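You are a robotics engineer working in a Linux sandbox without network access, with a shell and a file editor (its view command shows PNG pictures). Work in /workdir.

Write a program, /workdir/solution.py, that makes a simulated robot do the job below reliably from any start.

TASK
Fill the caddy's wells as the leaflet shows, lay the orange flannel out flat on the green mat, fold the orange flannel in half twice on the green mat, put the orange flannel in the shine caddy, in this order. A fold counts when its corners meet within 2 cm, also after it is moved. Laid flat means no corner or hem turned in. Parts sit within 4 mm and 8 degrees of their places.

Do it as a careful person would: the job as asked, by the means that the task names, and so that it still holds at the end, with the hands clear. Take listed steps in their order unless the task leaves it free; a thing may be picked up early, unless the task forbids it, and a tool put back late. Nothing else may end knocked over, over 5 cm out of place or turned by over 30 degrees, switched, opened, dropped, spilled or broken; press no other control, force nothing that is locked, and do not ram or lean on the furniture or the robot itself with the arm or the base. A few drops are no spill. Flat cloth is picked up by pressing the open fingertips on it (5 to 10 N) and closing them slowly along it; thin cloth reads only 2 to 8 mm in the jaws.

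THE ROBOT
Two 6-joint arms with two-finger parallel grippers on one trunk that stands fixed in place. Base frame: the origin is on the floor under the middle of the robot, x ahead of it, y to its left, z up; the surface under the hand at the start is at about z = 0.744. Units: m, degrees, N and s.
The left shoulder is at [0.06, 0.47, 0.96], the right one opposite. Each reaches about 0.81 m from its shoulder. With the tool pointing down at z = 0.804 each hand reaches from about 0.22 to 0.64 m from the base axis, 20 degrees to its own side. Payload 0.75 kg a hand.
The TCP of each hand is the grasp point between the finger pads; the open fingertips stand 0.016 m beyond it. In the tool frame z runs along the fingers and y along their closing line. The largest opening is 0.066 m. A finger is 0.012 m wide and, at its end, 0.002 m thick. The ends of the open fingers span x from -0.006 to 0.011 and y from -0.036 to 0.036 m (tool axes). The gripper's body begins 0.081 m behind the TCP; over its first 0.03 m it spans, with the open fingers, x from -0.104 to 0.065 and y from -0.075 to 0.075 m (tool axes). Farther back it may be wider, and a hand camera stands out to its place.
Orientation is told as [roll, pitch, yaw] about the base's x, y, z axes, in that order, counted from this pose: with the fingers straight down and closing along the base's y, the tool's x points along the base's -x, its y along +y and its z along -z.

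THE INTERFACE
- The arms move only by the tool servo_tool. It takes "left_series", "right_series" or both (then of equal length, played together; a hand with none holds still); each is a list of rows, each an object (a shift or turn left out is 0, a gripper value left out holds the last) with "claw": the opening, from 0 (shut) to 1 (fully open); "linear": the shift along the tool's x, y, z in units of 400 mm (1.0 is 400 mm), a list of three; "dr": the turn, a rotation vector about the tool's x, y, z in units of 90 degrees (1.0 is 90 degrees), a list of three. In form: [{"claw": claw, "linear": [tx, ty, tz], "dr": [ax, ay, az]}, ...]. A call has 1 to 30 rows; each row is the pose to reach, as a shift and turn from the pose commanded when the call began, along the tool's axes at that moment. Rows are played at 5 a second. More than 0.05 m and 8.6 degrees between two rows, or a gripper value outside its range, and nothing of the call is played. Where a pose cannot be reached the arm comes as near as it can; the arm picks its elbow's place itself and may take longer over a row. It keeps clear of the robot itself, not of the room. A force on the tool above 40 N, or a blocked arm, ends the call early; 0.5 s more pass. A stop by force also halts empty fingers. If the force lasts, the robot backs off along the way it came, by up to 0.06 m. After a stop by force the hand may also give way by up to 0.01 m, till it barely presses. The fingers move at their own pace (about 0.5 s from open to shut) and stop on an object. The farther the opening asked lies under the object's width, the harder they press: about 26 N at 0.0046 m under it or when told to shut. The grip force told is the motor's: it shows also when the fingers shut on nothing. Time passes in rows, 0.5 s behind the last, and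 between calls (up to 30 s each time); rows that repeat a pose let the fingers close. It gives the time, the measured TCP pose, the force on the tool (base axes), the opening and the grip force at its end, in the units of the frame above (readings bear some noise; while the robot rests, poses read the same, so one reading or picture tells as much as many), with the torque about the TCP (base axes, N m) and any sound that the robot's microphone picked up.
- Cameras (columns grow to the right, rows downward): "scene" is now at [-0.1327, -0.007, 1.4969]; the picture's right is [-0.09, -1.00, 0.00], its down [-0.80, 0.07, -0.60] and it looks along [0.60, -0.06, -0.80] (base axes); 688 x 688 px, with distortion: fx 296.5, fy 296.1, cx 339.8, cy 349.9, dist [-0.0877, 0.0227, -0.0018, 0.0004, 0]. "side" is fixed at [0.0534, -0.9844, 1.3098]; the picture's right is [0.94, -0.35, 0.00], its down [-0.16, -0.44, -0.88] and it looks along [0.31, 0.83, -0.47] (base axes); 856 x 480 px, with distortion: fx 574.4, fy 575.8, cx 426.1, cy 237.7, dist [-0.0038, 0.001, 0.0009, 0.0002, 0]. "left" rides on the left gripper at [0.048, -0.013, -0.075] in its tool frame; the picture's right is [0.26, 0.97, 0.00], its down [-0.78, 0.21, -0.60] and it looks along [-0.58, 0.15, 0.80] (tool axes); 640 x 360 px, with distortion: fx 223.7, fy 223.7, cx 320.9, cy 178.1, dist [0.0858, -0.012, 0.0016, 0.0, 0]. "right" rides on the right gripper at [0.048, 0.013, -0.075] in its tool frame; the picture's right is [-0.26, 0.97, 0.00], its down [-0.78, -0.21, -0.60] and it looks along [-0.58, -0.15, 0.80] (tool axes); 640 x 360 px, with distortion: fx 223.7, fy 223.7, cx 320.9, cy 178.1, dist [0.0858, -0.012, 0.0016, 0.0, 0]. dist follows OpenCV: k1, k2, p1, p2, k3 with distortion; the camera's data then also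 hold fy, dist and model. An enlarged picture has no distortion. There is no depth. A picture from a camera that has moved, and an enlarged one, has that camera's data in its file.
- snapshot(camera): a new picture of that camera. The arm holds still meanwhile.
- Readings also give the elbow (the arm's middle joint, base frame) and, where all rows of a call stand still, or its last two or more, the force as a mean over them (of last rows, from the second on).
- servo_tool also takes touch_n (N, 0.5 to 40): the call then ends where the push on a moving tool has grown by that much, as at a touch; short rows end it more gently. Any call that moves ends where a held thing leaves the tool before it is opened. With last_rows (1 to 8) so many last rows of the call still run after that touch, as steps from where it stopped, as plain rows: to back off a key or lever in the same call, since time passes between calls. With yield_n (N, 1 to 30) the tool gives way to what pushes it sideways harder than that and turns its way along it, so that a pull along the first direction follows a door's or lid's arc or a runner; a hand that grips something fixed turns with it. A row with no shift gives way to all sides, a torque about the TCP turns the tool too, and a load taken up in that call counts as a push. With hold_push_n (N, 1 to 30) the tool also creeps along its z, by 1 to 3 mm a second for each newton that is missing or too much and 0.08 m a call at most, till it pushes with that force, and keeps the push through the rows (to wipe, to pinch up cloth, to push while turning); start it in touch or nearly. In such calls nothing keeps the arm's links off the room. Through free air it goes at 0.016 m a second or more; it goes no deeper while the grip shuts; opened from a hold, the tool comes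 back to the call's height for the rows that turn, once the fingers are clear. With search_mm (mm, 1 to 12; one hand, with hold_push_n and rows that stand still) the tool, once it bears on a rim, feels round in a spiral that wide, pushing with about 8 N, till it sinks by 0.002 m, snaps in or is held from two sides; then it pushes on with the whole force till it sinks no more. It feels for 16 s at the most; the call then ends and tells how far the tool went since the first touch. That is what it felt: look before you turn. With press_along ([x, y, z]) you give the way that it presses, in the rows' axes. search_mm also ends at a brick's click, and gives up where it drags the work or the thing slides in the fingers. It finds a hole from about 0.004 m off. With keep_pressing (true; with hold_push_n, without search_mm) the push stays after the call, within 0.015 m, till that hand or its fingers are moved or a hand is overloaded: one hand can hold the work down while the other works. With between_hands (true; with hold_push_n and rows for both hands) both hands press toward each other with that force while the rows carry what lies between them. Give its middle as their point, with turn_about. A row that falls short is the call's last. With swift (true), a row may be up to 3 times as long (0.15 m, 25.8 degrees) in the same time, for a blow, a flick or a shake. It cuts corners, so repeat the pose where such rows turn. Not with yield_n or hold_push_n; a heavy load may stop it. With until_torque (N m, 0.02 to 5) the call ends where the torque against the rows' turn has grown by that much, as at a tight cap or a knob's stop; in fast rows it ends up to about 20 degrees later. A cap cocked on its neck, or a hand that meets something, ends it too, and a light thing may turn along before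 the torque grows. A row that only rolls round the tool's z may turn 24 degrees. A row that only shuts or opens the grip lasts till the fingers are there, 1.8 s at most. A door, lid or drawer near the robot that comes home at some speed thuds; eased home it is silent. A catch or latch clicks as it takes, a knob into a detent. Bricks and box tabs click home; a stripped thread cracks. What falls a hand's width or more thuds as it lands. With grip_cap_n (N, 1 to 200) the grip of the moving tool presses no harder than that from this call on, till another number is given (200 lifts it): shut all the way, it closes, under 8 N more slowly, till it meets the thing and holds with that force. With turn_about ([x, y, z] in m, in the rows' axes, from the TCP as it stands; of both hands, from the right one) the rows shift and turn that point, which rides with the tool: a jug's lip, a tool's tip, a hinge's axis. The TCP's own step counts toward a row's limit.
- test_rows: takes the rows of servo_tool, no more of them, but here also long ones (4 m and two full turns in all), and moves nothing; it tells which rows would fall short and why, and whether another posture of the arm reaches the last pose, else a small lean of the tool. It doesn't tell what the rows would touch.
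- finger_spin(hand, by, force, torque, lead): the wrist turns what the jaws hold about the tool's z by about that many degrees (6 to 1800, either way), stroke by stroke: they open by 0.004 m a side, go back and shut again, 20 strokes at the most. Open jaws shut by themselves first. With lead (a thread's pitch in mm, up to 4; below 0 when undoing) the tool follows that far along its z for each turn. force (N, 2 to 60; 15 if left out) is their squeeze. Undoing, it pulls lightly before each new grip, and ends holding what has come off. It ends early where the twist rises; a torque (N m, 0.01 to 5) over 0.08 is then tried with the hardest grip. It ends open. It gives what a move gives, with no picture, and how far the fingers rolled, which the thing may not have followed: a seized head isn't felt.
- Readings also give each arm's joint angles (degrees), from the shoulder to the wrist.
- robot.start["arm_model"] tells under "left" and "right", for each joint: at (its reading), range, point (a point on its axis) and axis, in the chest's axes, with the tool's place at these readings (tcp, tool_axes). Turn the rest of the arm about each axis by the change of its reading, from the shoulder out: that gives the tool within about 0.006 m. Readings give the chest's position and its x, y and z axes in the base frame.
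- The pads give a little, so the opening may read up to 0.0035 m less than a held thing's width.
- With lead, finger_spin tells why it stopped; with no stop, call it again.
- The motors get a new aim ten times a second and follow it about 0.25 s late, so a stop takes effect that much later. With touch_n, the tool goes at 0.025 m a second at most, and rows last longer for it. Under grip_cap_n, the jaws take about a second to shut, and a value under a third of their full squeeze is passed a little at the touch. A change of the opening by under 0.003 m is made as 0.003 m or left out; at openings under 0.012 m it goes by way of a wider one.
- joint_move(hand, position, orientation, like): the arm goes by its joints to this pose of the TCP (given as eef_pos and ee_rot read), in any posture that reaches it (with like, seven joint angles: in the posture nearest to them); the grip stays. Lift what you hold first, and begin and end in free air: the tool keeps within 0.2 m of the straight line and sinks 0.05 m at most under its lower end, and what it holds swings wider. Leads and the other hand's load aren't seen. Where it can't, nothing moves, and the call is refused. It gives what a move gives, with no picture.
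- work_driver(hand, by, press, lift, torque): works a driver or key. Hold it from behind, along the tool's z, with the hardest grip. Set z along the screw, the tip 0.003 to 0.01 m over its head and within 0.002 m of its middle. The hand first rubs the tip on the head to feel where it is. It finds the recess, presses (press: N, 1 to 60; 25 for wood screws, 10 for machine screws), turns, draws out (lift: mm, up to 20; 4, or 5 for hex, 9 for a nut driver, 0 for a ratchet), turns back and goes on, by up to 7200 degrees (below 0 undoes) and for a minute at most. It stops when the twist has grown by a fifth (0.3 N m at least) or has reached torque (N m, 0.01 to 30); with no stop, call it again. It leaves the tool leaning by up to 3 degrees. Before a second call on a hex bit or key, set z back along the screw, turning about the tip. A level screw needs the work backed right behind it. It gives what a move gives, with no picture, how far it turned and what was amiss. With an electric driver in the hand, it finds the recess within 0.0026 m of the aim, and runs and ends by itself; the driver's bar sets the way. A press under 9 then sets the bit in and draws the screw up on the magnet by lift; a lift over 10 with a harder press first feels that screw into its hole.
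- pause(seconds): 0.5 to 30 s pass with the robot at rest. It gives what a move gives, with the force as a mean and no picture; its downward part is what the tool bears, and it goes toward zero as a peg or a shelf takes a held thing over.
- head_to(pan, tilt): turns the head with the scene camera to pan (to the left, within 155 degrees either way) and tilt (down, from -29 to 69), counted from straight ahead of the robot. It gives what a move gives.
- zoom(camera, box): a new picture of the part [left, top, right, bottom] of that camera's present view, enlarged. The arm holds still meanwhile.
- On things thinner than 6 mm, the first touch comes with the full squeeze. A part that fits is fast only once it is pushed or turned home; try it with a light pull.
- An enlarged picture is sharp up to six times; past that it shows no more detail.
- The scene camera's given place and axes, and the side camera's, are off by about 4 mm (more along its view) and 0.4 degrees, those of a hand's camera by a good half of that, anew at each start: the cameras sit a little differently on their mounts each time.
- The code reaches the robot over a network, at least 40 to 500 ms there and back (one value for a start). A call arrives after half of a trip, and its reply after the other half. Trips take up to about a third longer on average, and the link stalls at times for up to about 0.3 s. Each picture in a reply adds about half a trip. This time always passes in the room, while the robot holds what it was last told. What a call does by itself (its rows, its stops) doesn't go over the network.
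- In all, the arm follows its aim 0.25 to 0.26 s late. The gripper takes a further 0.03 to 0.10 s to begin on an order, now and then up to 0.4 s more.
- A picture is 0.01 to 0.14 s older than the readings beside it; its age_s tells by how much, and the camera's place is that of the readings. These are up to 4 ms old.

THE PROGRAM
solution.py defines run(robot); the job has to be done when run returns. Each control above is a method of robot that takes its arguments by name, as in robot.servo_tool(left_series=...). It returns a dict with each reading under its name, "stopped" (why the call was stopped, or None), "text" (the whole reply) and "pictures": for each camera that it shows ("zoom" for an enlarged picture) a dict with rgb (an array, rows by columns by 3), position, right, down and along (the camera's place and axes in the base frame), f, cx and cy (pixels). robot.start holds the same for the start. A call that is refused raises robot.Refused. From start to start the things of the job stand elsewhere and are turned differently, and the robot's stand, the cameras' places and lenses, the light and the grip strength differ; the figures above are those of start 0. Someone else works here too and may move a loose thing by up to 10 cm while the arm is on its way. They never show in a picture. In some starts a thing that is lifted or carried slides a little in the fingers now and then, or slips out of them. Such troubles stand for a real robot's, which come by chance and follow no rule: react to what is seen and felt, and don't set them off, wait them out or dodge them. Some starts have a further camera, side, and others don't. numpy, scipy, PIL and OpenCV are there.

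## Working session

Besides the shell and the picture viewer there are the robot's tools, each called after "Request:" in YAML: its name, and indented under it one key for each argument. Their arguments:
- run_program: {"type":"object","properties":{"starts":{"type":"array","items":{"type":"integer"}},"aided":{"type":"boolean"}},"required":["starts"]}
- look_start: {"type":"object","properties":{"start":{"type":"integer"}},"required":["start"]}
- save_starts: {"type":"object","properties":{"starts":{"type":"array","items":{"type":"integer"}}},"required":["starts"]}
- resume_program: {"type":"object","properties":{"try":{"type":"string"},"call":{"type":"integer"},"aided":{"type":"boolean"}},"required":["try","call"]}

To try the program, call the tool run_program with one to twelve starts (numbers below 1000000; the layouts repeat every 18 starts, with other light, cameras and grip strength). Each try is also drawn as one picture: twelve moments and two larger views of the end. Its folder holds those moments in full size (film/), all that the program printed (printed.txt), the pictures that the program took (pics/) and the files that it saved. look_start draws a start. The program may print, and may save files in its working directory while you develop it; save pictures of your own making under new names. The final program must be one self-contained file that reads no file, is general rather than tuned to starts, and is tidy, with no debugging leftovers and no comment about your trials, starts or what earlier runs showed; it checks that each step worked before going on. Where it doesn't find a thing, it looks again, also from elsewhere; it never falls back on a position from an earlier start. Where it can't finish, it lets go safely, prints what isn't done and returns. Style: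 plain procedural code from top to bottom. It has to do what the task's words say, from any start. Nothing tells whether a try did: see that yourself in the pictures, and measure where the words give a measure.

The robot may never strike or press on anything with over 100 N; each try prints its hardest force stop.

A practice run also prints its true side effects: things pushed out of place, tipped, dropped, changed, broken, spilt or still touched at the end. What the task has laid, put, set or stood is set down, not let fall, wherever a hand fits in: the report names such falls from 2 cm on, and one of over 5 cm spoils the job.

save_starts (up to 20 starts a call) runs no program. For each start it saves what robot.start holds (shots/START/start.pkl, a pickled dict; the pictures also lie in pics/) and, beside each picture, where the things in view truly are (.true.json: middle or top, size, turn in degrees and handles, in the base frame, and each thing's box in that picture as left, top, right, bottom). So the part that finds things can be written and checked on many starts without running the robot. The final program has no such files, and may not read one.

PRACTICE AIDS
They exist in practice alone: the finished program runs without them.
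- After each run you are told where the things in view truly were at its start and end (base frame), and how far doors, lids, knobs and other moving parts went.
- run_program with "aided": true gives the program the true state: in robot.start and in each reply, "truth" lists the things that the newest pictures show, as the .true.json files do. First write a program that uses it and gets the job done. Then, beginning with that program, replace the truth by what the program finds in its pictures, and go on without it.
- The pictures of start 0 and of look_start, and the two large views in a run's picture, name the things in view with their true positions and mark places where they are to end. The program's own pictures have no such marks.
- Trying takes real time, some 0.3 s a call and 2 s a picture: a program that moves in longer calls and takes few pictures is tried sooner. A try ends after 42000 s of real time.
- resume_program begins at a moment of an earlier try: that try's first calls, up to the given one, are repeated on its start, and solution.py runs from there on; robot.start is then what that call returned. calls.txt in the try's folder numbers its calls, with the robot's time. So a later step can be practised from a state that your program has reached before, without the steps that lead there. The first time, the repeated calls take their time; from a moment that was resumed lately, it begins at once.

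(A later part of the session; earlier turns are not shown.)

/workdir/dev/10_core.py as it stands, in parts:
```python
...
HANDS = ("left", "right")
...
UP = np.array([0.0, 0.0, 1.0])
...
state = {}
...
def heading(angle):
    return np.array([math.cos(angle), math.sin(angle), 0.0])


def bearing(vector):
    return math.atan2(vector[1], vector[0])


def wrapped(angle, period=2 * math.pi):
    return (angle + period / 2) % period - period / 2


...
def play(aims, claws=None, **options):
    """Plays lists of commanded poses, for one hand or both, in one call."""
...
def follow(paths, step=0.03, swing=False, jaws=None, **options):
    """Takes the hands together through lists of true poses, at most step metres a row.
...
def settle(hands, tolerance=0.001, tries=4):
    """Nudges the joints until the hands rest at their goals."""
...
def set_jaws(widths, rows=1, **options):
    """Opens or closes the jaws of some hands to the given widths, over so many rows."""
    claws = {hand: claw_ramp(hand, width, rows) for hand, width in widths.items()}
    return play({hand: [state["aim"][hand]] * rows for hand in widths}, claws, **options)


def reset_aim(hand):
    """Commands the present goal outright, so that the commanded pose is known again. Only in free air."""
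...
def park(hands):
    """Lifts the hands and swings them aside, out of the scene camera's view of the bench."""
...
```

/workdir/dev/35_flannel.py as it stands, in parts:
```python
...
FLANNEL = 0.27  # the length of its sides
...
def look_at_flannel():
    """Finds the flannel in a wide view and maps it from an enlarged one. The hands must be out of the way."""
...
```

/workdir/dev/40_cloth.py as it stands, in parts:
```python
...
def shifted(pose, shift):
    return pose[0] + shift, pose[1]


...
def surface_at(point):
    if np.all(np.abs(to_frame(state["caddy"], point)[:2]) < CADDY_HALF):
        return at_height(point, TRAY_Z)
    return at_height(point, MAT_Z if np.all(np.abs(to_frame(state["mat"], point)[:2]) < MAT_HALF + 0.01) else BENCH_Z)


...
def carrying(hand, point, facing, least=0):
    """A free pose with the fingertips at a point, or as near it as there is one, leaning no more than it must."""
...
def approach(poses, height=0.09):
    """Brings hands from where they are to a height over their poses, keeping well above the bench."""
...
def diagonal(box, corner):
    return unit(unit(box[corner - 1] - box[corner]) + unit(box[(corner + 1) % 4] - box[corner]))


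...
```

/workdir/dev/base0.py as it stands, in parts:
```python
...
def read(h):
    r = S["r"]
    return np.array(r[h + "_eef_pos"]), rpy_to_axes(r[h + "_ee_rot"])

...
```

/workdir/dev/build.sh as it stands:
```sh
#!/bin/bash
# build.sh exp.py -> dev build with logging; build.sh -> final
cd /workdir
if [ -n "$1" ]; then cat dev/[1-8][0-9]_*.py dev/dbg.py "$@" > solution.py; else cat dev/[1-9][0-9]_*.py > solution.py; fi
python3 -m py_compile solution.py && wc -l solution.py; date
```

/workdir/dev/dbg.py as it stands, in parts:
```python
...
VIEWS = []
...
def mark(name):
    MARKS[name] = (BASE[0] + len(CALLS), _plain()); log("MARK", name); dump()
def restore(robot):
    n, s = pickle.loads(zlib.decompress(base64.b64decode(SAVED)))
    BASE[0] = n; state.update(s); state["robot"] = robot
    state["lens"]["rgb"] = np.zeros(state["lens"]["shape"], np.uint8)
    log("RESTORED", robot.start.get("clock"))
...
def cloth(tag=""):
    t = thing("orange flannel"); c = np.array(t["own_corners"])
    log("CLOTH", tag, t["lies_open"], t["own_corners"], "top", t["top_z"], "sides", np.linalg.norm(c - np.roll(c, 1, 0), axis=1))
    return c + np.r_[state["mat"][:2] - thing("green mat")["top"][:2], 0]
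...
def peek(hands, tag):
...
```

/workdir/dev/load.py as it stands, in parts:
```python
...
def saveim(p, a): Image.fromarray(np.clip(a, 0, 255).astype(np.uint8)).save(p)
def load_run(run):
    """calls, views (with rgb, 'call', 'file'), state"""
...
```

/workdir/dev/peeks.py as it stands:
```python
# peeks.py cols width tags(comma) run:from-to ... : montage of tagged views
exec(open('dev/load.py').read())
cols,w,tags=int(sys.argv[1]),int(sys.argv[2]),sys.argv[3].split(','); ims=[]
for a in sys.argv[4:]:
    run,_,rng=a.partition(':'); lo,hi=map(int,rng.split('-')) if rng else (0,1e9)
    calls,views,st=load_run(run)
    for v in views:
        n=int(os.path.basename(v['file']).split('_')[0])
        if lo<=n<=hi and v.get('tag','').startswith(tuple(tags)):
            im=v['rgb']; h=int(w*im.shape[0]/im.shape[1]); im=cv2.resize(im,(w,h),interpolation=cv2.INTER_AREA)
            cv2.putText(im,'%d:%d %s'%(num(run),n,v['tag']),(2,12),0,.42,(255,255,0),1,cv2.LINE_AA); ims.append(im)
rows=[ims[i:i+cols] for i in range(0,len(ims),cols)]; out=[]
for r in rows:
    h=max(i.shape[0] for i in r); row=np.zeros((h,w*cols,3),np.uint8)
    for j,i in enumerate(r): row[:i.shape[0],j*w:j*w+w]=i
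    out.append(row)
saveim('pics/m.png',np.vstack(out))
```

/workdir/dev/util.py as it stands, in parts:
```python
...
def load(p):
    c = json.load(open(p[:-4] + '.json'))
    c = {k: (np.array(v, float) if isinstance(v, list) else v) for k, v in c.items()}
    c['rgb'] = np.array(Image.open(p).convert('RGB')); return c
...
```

View /workdir/pics/m.png

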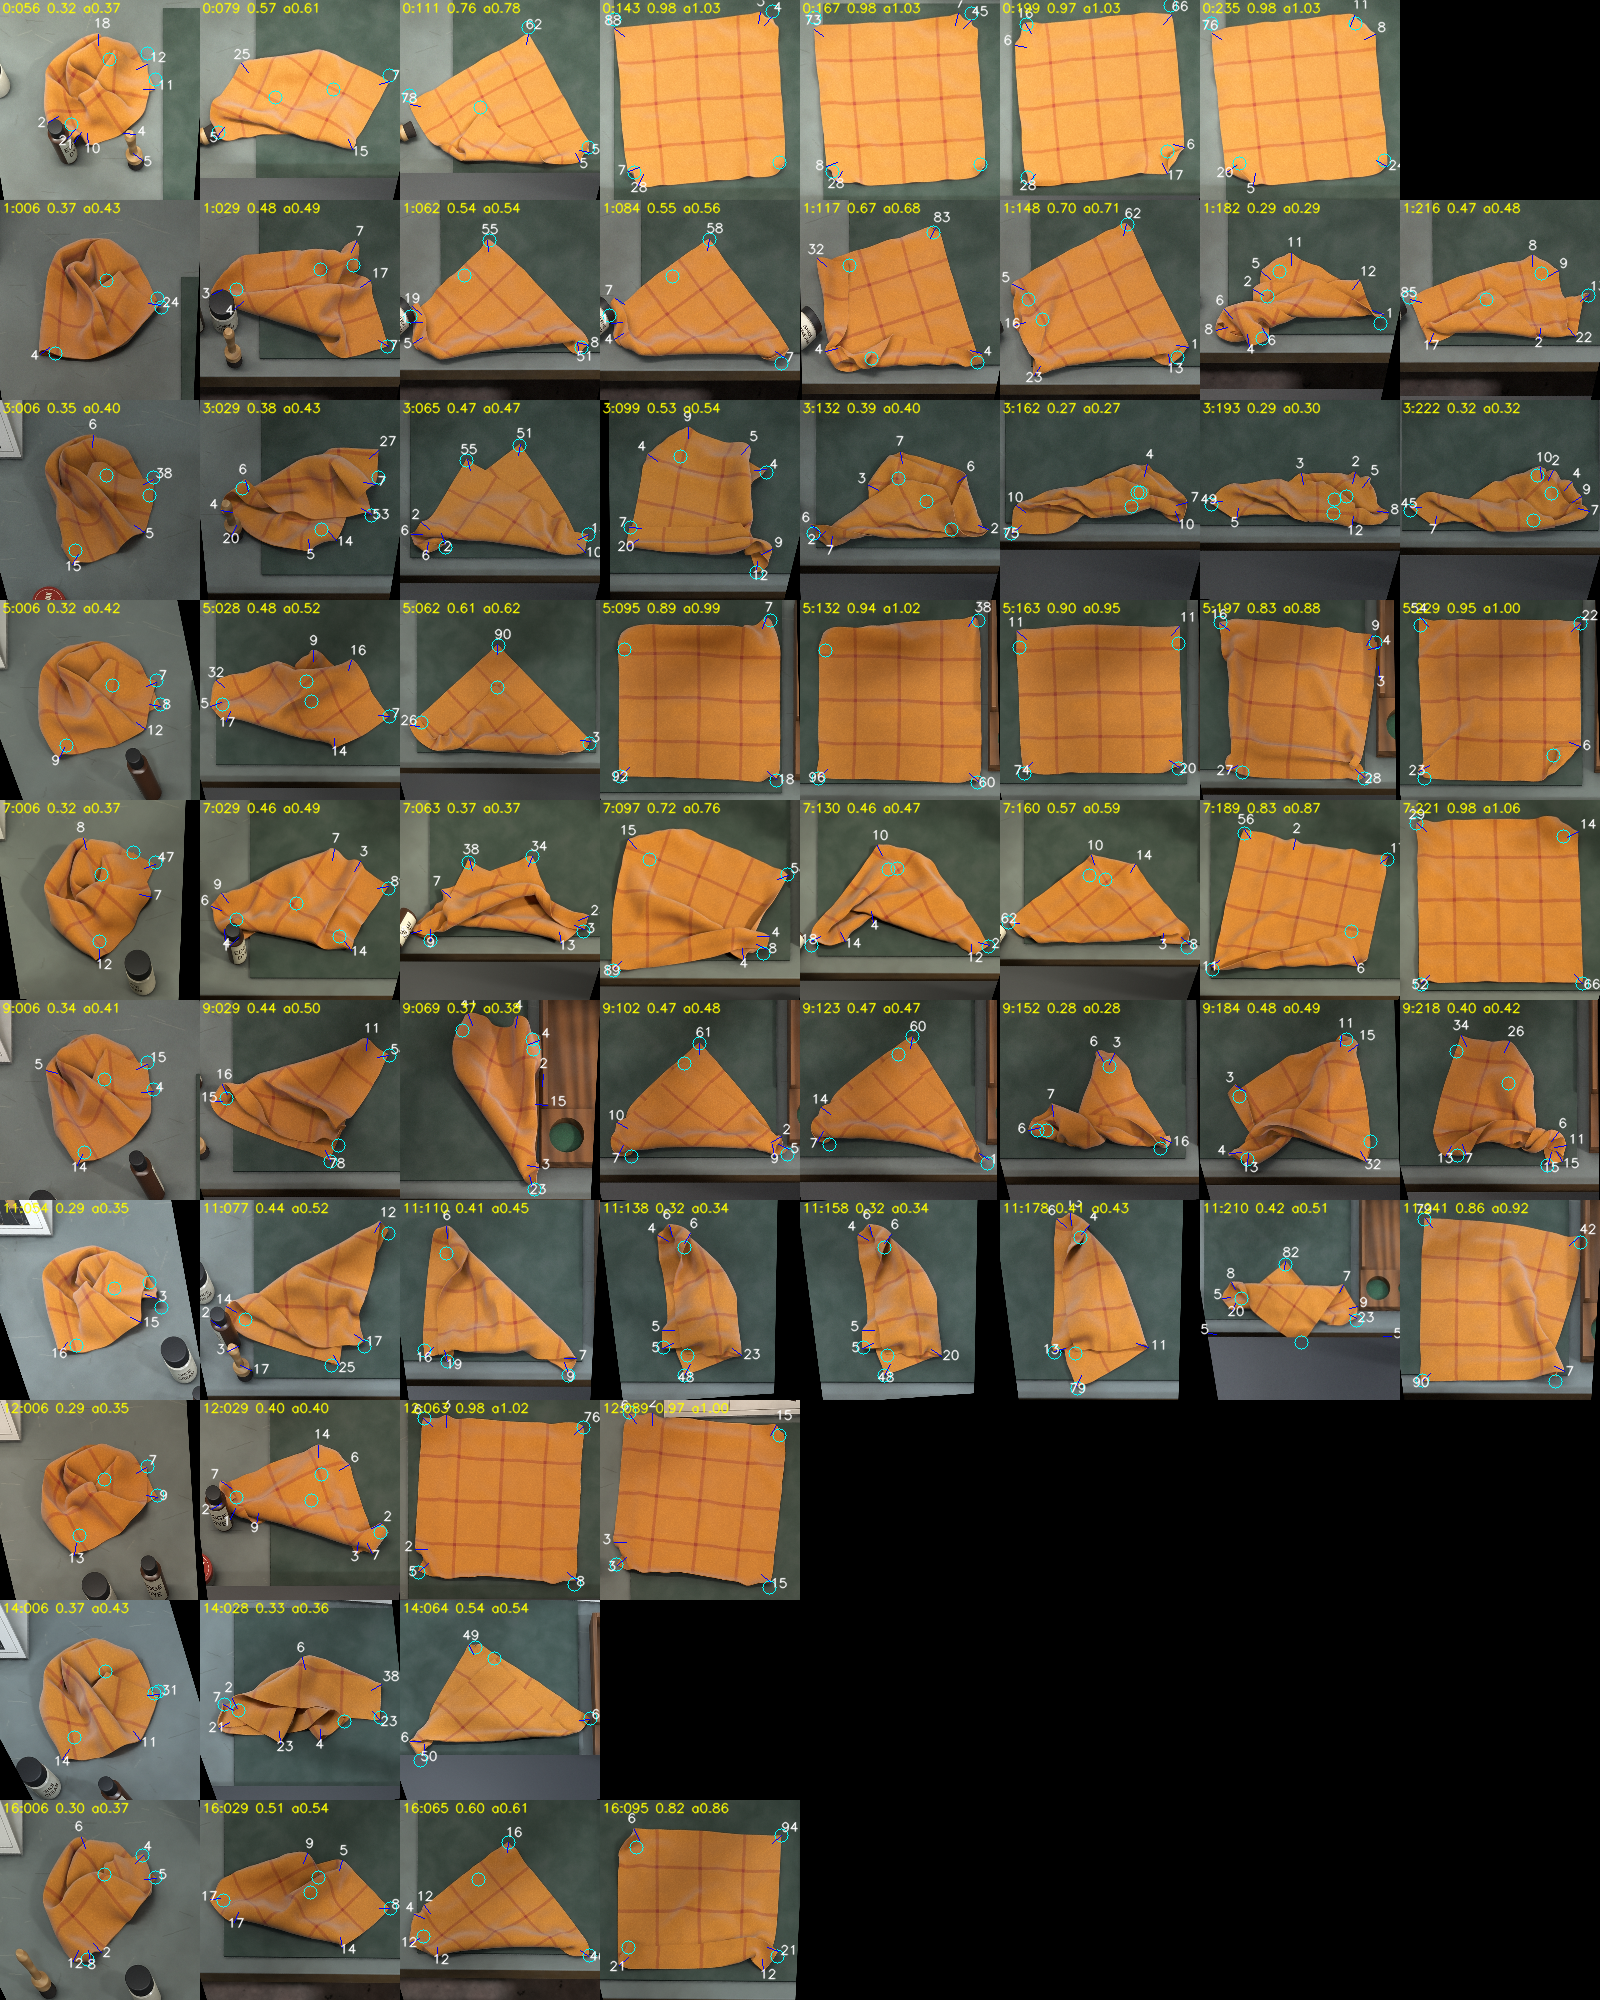

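```bash
cd /workdir && cat dev/corners.py; python3 dev/peeks.py 6 300 look,up,opened,fold runs/010_start12 runs/011_start12 runs/012_start12; cut -c1-230 runs/012_start12/log.txt
```

```text
# corners.py run:filenum ... : enlarged crops round the true corners
exec(open('dev/load.py').read())
rows=[]
for a in sys.argv[1:]:
    run,_,ns=a.partition(':'); calls,views,st=load_run(run); state.update(st)
    off=np.r_[st['caddy'][:2]+[.01,.325]-truth_of(num(run))['green mat']['top'][:2],0]
    for n in ns.split(','):
        v=[v for v in views if int(os.path.basename(v['file']).split('_')[0])==int(n)][0]
        c=np.array(v['truth']['orange flannel']['own_corners'])+off; ims=[]
        for p in c[np.argsort(np.arctan2(*(c-c.mean(0))[:,1::-1].T))]:
            u=project(v,p); s=np.linalg.norm(project(v,p+[0,.04,0])-u); k=110/s
            im=cv2.warpAffine(v['rgb'],np.array([[k,0,110-k*u[0]],[0,k,110-k*u[1]]]),(220,220),flags=cv2.INTER_CUBIC)
            cv2.circle(im,(110,110),3,(0,255,255),1); cv2.putText(im,'%d:%s x%.2f z%d'%(num(run),n,p[0],(p[2]-.744)*1000),(2,12),0,.42,(255,255,0),1,cv2.LINE_AA); ims.append(im)
        rows.append(np.hstack(ims))
rows+=[rows[0]*0]*(len(rows)%2)
saveim('pics/m.png',np.vstack([np.hstack(rows[i:i+2]) for i in range(0,len(rows),2)]))
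49 t100 RESTORED 100.4
51 t100 CLOTH look area 1.020 sides [275. 272. 277. 266.] gaps [ 5. 12.  2.  2.] 0.98 [[0.53, 0.068, 0.745], [0.515, -0.203, 0.745], [0.248, -0.188, 0.754], [0.269, 0.078, 0.745]] top 0.755 sides [0.2612 0.2714 0.2676 0.267 ]
51 t100 MARK look
51 t100 VARIANT 161 1798817322.7305477 {'cap': 8, 'apex': 0.8, 'left': {'c': (1, 0), 'L': 0.028, 'e': 0.055, 'w': 0.04, 'z': 0.006, 'tilt': 0, 'open': 0.02, 'rise': 0.002}, 'right': {'c': (1, 0), 'L': 0.028, 'e': 0.04, 'w': 0.04, 
51 t100 GRIPS [(array([-0.9785, -0.2064,  0.    ]), 1.0219989201171855), (array([-0.9989,  0.0469,  0.    ]), 0.31501613855814525)]
56 t111    push left [0.5211 0.0192 0.7509] miss [ 1.  -6.   6.8] lean 24 Fz 7.5 w 0.0399 0.6
56 t111    push right [ 0.5065 -0.1576  0.7468] miss [-3.   1.9  2.8] lean 0 Fz 8.1 w 0.0401 0.5
57 t115    shut left [0.5253 0.0116 0.7509] miss [  8.8 -12.6   6.5] lean 24 Fz 8.5 w 0.0024 15.4
57 t115    shut right [ 0.5118 -0.154   0.7469] miss [5.8 5.  2.8] lean 0 Fz 8.6 w 0.0092 10.3
61 t120    up left [0.4978 0.0187 0.7679] miss [-2.7 -2.5 -1.1] lean 24 Fz -4.8 w 0.0024 15.2
62 t120    up right [ 0.4854 -0.1576  0.7664] miss [-4.1  1.  -2.6] lean 0 Fz -4.8 w 0.002 12.8
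63 t120 CLOTH lifted 0.82 [[0.522, 0.059, 0.762], [0.5, -0.191, 0.789], [0.266, -0.182, 0.756], [0.304, 0.08, 0.745]] top 0.789 sides [0.2197 0.2524 0.2365 0.265 ]
65 t126    laid left [0.3284 0.0271 0.7516] miss [ 2.2 -0.6  1.5] lean 0 Fz 3.5 w 0.0024 15.4
65 t126    laid right [ 0.2809 -0.1401  0.7625] miss [-1.  -1.4 -1.5] lean 0 Fz 3.1 w 0.002 12.5
65 t126 CLOTH laid 0.48 [[0.346, 0.076, 0.757], [0.297, -0.169, 0.784], [0.26, -0.183, 0.756], [0.297, 0.078, 0.745]] top 0.784 sides [0.0505 0.2513 0.0485 0.2638]
66 t128    opened left [0.3182 0.0306 0.7492] miss [ 2.1  2.2 -0.7] lean 0 Fz -4.9 w 0.0196 0.0
67 t128    opened right [ 0.2723 -0.1403  0.7636] miss [ 0.5 -2.1 -0.4] lean 0 Fz -4.2 w 0.0202 0.2
68 t128 CLOTH opened 0.49 [[0.326, 0.079, 0.75], [0.263, -0.174, 0.775], [0.261, -0.186, 0.755], [0.279, 0.078, 0.745]] top 0.775 sides [0.0473 0.2619 0.0234 0.2648]
69 t130    swept left [0.2769 0.0322 0.7513] miss [ 0.7  1.6 -0.7] lean 0 Fz -4.4 w 0.0197 0.5
69 t130    swept right [ 0.2318 -0.1383  0.7526] miss [-0.2 -2.   0.6] lean 0 Fz -4.8 w 0.0202 0.1
69 t130 CLOTH swept 0.5 [[0.288, 0.079, 0.776], [0.252, -0.179, 0.754], [0.26, -0.189, 0.748], [0.262, 0.076, 0.745]] top 0.776 sides [0.0406 0.2614 0.0141 0.265 ]
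74 t142 CLOTH fold1 area 0.511 sides [279. 132. 276. 134.] gaps [ 2. 11.  2.  1.] 0.5 [[0.272, 0.08, 0.773], [0.252, -0.179, 0.755], [0.261, -0.189, 0.749], [0.262, 0.077, 0.745]] top 0.773 sides [0.0299 0.2604 0.0147 0.266 ]
74 t142 MARK fold1
```

View /workdir/pics/m.png

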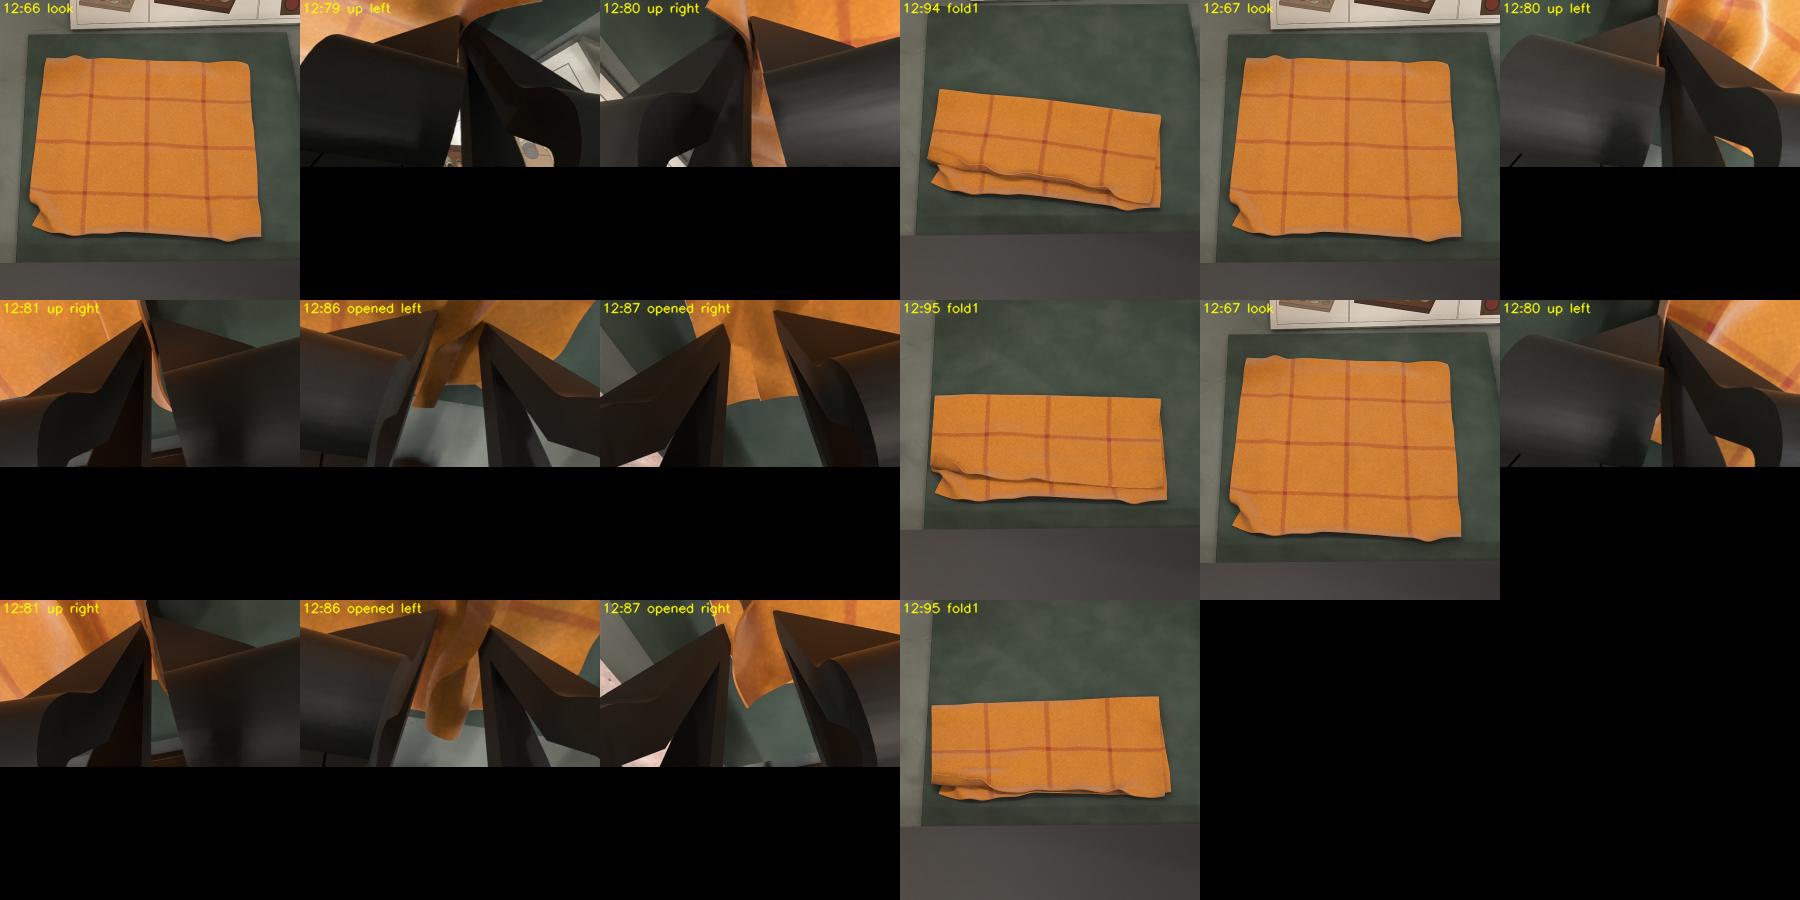

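```bash
cd /workdir && cat > dev/e9.py <<'EOF'

def seen(tag):
    f = look_at_flannel(); VIEWS[-1][1]["tag"] = tag
    c = cloth("%s area %.3f sides %s gaps %s" % (tag, f["area"] / FLANNEL ** 2, np.round(f["sides"] * 1000), np.round(f["gaps"] * 1000))); mark(tag)
    return f, c

def touch(hand, point, facing, push, width=0.0, **opts):
    pose = carrying(hand, surface_at(point), facing)
    set_jaws({hand: width})
    approach({hand: pose})
    follow({hand: [shifted(pose, 0.015 * UP)]}, step=0.025)
    follow({hand: [pose]}, step=0.006)
    if push: play({hand: [state["aim"][hand]] * 3}, hold_push_n=push, **opts)
    peek([hand], "push")
    return pose

def up(hand):
    follow({hand: [shifted(state["goal"][hand], 0.04 * UP)]}); reset_aim(hand)

@guarded
def run(robot):
    restore(robot)
    f, c = seen("look")
    box = f["box"]
    d = diagonal(box, 1)
    # pats
    for p in (box[1] + 0.025 * d, box[1] + 0.04 * heading(0) + 0.008 * heading(-1.57)):
        touch("left", p, bearing(d) + math.pi / 2, 5); up("left")
    park(["left"]); f, c = seen("look pat"); box = f["box"]
    # pinned wipes
    touch("right", box.mean(0) + [0.0, -0.03, 0], math.pi / 2 * 0.6, 8, 0.05, keep_pressing=True)
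    for k in (1, 0):
        d = diagonal(box, k)
        pose = touch("left", box[k] + 0.08 * d, wrapped(bearing(d) + math.pi / 2, math.pi) - (math.pi if k == 1 else 0) * 0, 2)
        follow({"left": [shifted(pose, -0.095 * d)]}, step=0.01, hold_push_n=2)
        peek(["left"], "swept"); cloth("wiped")
        up("left")
    up("right")
    park(HANDS); f, c = seen("look wipe"); box = f["box"]
    # float wipe of the near right corner without a pin
    d = diagonal(box, 2)
    pose = carrying("right", surface_at(box[2] + 0.06 * d) + 0.002 * UP, bearing(d) - math.pi / 2)
    set_jaws({"right": 0.0}); approach({"right": pose})
    follow({"right": [shifted(pose, 0.015 * UP), pose]}, step=0.012); settle(["right"])
    peek(["right"], "push")
    follow({"right": [shifted(pose, -0.075 * d)]}, step=0.01); peek(["right"], "swept"); up("right")
    park(HANDS); f, c = seen("look float")
EOF
dev/build.sh dev/_state.py dev/e9.py
```

```text
1345 solution.py
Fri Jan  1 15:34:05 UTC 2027
```

Request:
resume_program:
  try: "009_start12"
  call: 49
  aided: true

```text
start 12: the program ran to its end; ended at 202 s after 60 calls; force stops 0; side effects: none; picture: runs/013_start12/film.png
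truly, at the start (base frame, m): wax tin middle [0.24, 0.217, 0.753], turned 143.0 degrees; dauber middle [0.265, 0.424, 0.779], turned 169.0 degrees; cream jar middle [0.317, 0.267, 0.764], turned -90.0 degrees; edge dye bottle middle [0.333, 0.174, 0.777], turned -100.0 degrees; orange flannel middle [0.496, 0.279, 0.756], its own corners [[0.525, 0.268, 0.741], [0.498, 0.177, 0.741], [0.547, 0.194, 0.744], [0.43, 0.31, 0.741]], 29% lying open; green mat top [0.395, -0.085, 0.744], turned -90.0 degrees; caddy top [0.425, -0.41, 0.746], turned -90.0 degrees; steel shank middle [0.33, 0.523, 0.76], turned 0.0 degrees; heel dowel middle [0.423, 0.525, 0.769], turned 0.0 degrees; heel dowel middle [0.468, 0.525, 0.769], turned 0.0 degrees; cork filler middle [0.397, 0.586, 0.76], turned 0.0 degrees; rubber top piece middle [0.294, 0.585, 0.762], turned 0.0 degrees
truly, at the end (base frame, m): wax tin middle [0.24, 0.217, 0.753], turned 143.0 degrees; dauber middle [0.265, 0.424, 0.779], turned 169.0 degrees; cream jar middle [0.317, 0.267, 0.764], turned -90.0 degrees; edge dye bottle middle [0.332, 0.173, 0.777], turned -100.0 degrees; orange flannel middle [0.344, -0.118, 0.746], its own corners [[0.486, 0.009, 0.745], [0.471, -0.262, 0.745], [0.2, -0.241, 0.755], [0.228, 0.023, 0.745]], 97% lying open; green mat top [0.395, -0.085, 0.744], turned -90.0 degrees; caddy top [0.425, -0.41, 0.746], turned -90.0 degrees; rubber top piece middle [0.294, 0.585, 0.762], turned 0.0 degrees; dark heel lift middle [0.294, 0.673, 0.761], turned 0.0 degrees; dark heel lift middle [0.394, 0.673, 0.761], turned 0.0 degrees; cork filler middle [0.397, 0.586, 0.76], turned 0.0 degrees; steel shank middle [0.33, 0.523, 0.76], turned 0.0 degrees; parts board middle [0.395, 0.665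, 0.756], turned -90.0 degrees; heel dowel middle [0.423, 0.525, 0.769], turned 0.0 degrees; leather sole middle [0.395, 0.773, 0.768], turned 0.0 degrees; heel dowel middle [0.468, 0.525, 0.769], turned 0.0 degrees
```

```bash
cd /workdir && python3 dev/peeks.py 4 450 look runs/013_start12; cut -c1-230 runs/013_start12/log.txt
```

```text
49 t100 RESTORED 100.4
51 t100 CLOTH look area 1.020 sides [275. 272. 277. 266.] gaps [ 5. 12.  2.  2.] 0.98 [[0.53, 0.068, 0.745], [0.515, -0.203, 0.745], [0.248, -0.188, 0.754], [0.269, 0.078, 0.745]] top 0.755 sides [0.2612 0.2714 0.2676 0.267 ]
51 t100 MARK look
56 t111    push left [0.2758 0.0727 0.7473] miss [-1.3  1.9  3.3] lean 0 Fz 7.5 w 0.0 26.3
63 t120    push left [0.2993 0.0822 0.7474] miss [-1.   0.9  3.4] lean 0 Fz 8.2 w 0.0 25.3
69 t130 CLOTH look pat area 1.019 sides [275. 271. 277. 266.] gaps [ 5. 11.  2.  2.] 0.98 [[0.53, 0.068, 0.745], [0.515, -0.203, 0.745], [0.248, -0.188, 0.754], [0.269, 0.077, 0.745]] top 0.756 sides [0.2612 0.2714 0.2676 0.266 ]
69 t130 MARK look pat
74 t140    push right [ 0.3873 -0.0835  0.7473] miss [-2.   2.4  3.4] lean 0 Fz 10.4 w 0.05 0.0
79 t150 STOPPED servo_tool stopped in row 3 (right hand): the held thing left the tool; the commanded pose is now the measured one
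79 t150    push left [0.3201 0.0226 0.7694] miss [0. 0. 0.] lean 2 Fz -0.1 w 0.0 25.9
80 t153    swept left [0.2639 0.0867 0.7473] miss [ 12.6 -12.7   3.2] lean 0 Fz 8.9 w 0.0 25.9
80 t153 CLOTH wiped 0.88 [[0.494, 0.083, 0.745], [0.508, -0.186, 0.745], [0.241, -0.157, 0.757], [0.243, 0.092, 0.745]] top 0.76 sides [0.2512 0.2694 0.2688 0.2493]
87 t164    push left [0.4713 0.0197 0.7717] miss [-0.9 -1.1 27.7] lean 12 Fz 9.0 w 0.0 25.9
88 t167    swept left [0.5411 0.0848 0.7592] miss [-1.8  0.6 15.2] lean 12 Fz 2.3 w 0.0 25.3
88 t167 CLOTH wiped 0.93 [[0.535, 0.057, 0.745], [0.526, -0.21, 0.745], [0.262, -0.191, 0.757], [0.279, 0.065, 0.745]] top 0.759 sides [0.2561 0.2672 0.265  0.2568]
95 t176 CLOTH look wipe area 0.985 sides [270. 263. 273. 266.] gaps [5. 6. 7. 3.] 0.95 [[0.534, 0.058, 0.745], [0.523, -0.209, 0.745], [0.255, -0.19, 0.757], [0.276, 0.068, 0.745]] top 0.759 sides [0.2582 0.2672 0.2689 0.2591]
95 t176 MARK look wipe
102 t189    push right [ 0.3035 -0.1541  0.7476] miss [0.8 0.6 1.6] lean 0 Fz 14.3 w 0.0 23.3
103 t191    swept right [ 0.2491 -0.2065  0.748 ] miss [ 2.1 -1.6  2. ] lean 0 Fz 5.8 w 0.0 23.2
109 t201 CLOTH look float area 0.985 sides [275. 270. 275. 252.] gaps [6. 8. 2. 3.] 0.97 [[0.486, 0.009, 0.745], [0.471, -0.262, 0.745], [0.2, -0.241, 0.755], [0.228, 0.023, 0.745]] top 0.756 sides [0.2584 0.2714 0.272  0.2657]
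109 t201 MARK look float
```

View /workdir/pics/m.png

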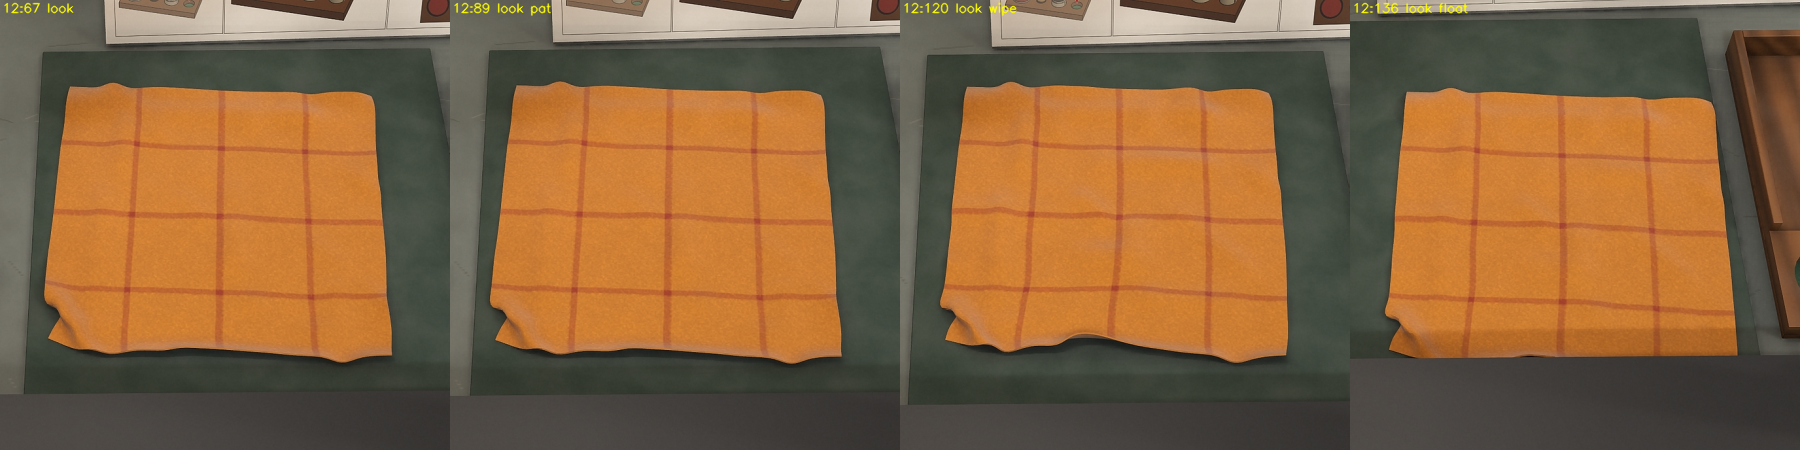

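```bash
cd /workdir && grep -h -E "CLOTH look.* 0\.9[3-9] \[\[" runs/00[6-9]*/log.txt /dev/null | sed -E 's/area.*\] (0\.9[0-9]) \[\[.*top/\1 top/' | head -40; grep -l -E "CLOTH.* 0\.9[3-9] \[\[" runs/00[3-8]*/log.txt; grep -h -E "CLOTH.* (0\.9[3-9]|1\.0) \[\[" runs/00[3-8]*/log.txt | sed -E 's/\[\[.*top/top/' | head -20; grep -E "STRETCH|PAIR" runs/009_start{12,0,5}/log.txt | cut -c1-200
```

```text
117 t212 CLOTH look3 0.98 top 0.761 sides [0.2477 0.2575 0.2695 0.2638]
139 t244 CLOTH look4 0.98 top 0.761 sides [0.2503 0.2576 0.2673 0.2637]
168 t290 CLOTH look5 0.97 top 0.762 sides [0.247  0.2486 0.2422 0.2612]
201 t344 CLOTH look6 0.98 top 0.766 sides [0.2472 0.2375 0.246  0.2449]
49 t100 CLOTH look2 0.98 top 0.755 sides [0.2612 0.2714 0.2676 0.267 ]
107 t180 CLOTH look4 0.94 top 0.77 sides [0.2652 0.275  0.2711 0.2174]
196 t307 CLOTH look7 0.95 top 0.766 sides [0.2611 0.2235 0.2304 0.2713]
188 t312 CLOTH look7 0.98 top 0.76 sides [0.2509 0.273  0.2741 0.2511]
runs/009_start12/log.txt:23 t45 PAIR [(array([0.351, 0.2  ]), np.float64(0.02), 0.047, 0.11), (array([0.461, 0.017]), np.float64(0.15), 0.049, 0.23)]
runs/009_start12/log.txt:38 t76 STRETCH 0.1611806782543264 0.18432267811726058 0.0026 0.0031
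runs/009_start12/log.txt:40 t80 STRETCH 0.18432267811726058 0.18613286573620305 0.0026 0.0031
runs/009_start0/log.txt:63 t114 PAIR [(array([0.431, 0.072]), np.float64(0.25), 0.089, 0.0), (array([ 0.397, -0.206]), np.float64(0.74), 0.012, 0.01)]
runs/009_start0/log.txt:78 t142 STRETCH 0.22424306958726367 0.24960662360182537 0.0024 0.0024
runs/009_start0/log.txt:80 t146 STRETCH 0.24960662360182537 0.26415208016552566 0.0024 0.0024
runs/009_start0/log.txt:89 t165 PAIR [(array([0.351, 0.13 ]), np.float64(0.78), 0.017, 0.03), (array([ 0.488, -0.103]), np.float64(0.62), 0.014, 0.02)]
runs/009_start0/log.txt:117 t212 PAIR [(array([0.513, 0.044]), np.float64(0.89), 0.016, 0.09), (array([0.247, 0.005]), np.float64(0.28), 0.022, 0.0)]
runs/009_start0/log.txt:139 t244 PAIR [(array([0.525, 0.061]), np.float64(0.73), 0.019, 0.09), (array([ 0.541, -0.207]), np.float64(0.44), 0.012, 0.09)]
runs/009_start0/log.txt:168 t290 PAIR [(array([0.508, 0.024]), np.float64(0.17), 0.002, 0.14), (array([ 0.522, -0.223]), np.float64(0.64), 0.016, 0.06)]
runs/009_start0/log.txt:185 t318 STRETCH 0.2152722961859896 0.23395446101486383 0.0016 0.0024
runs/009_start0/log.txt:187 t322 STRETCH 0.23395446101486383 0.23496366026738902 0.0016 0.0024
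runs/009_start5/log.txt:23 t39 PAIR [(array([0.422, 0.244]), np.float64(0.32), 0.047, 0.0), (array([ 0.355, -0.077]), np.float64(0.8), 0.001, 0.07)]
runs/009_start5/log.txt:38 t65 STRETCH 0.27140796958722957 0.2949052045601077 0.0022 0.0021
runs/009_start5/log.txt:40 t68 STRETCH 0.2949052045601077 0.32156245153715846 0.0022 0.0022
runs/009_start5/log.txt:49 t86 PAIR [(array([0.481, 0.083]), np.float64(0.91), 0.001, 0.04), (array([ 0.287, -0.102]), np.float64(0.37), 0.004, 0.08)]
runs/009_start5/log.txt:64 t112 STRETCH 0.22378515866851512 0.245765579023636 0.0016 0.0021
runs/009_start5/log.txt:66 t116 STRETCH 0.245765579023636 0.24709161177532055 0.0016 0.0021
runs/009_start5/log.txt:75 t133 PAIR [(array([0.294, 0.16 ]), np.float64(0.92), 0.001, 0.13), (array([ 0.287, -0.105]), np.float64(0.19), 0.003, 0.13)]
runs/009_start5/log.txt:92 t158 STRETCH 0.21980515261257783 0.2386618533614477 0.0018 0.0019
runs/009_start5/log.txt:94 t162 STRETCH 0.2386618533614477 0.24051739255484106 0.0018 0.0019
runs/009_start5/log.txt:107 t180 PAIR [(array([0.275, 0.155]), np.float64(0.96), 0.002, 0.14), (array([ 0.267, -0.117]), np.float64(0.6), 0.001, 0.11)]
runs/009_start5/log.txt:135 t219 PAIR [(array([0.523, 0.174]), np.float64(0.11), 0.027, 0.0), (array([0.287, 0.164]), np.float64(0.75), 0.006, 0.86)]
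runs/009_start5/log.txt:152 t245 STRETCH 0.1871908407398974 0.1962283923712832 0.0032 0.0026
runs/009_start5/log.txt:166 t265 PAIR [(array([0.514, 0.132]), np.float64(0.17), 0.0, 0.0), (array([ 0.492, -0.126]), np.float64(0.1), 0.013, 0.01)]
runs/009_start5/log.txt:183 t289 STRETCH 0.2129117311893908 0.22843665075499747 0.0026 0.0014
```

```bash
cd /workdir && cat > /tmp/a.py <<'EOF'
exec(open('dev/load.py').read())
ims=[]
for run,ns in (('runs/009_start0',(143,167,199,235)),('runs/009_start5',(95,132,163,229))):
    calls,views,st=load_run(run)
    for v in views:
        if int(os.path.basename(v['file']).split('_')[0]) in ns: ims.append(cv2.resize(v['rgb'],(480,480),interpolation=cv2.INTER_AREA))
saveim('pics/m.png',np.vstack([np.hstack(ims[:4]),np.hstack(ims[4:])]))
EOF
python3 /tmp/a.py
```

```text
(no output)
```

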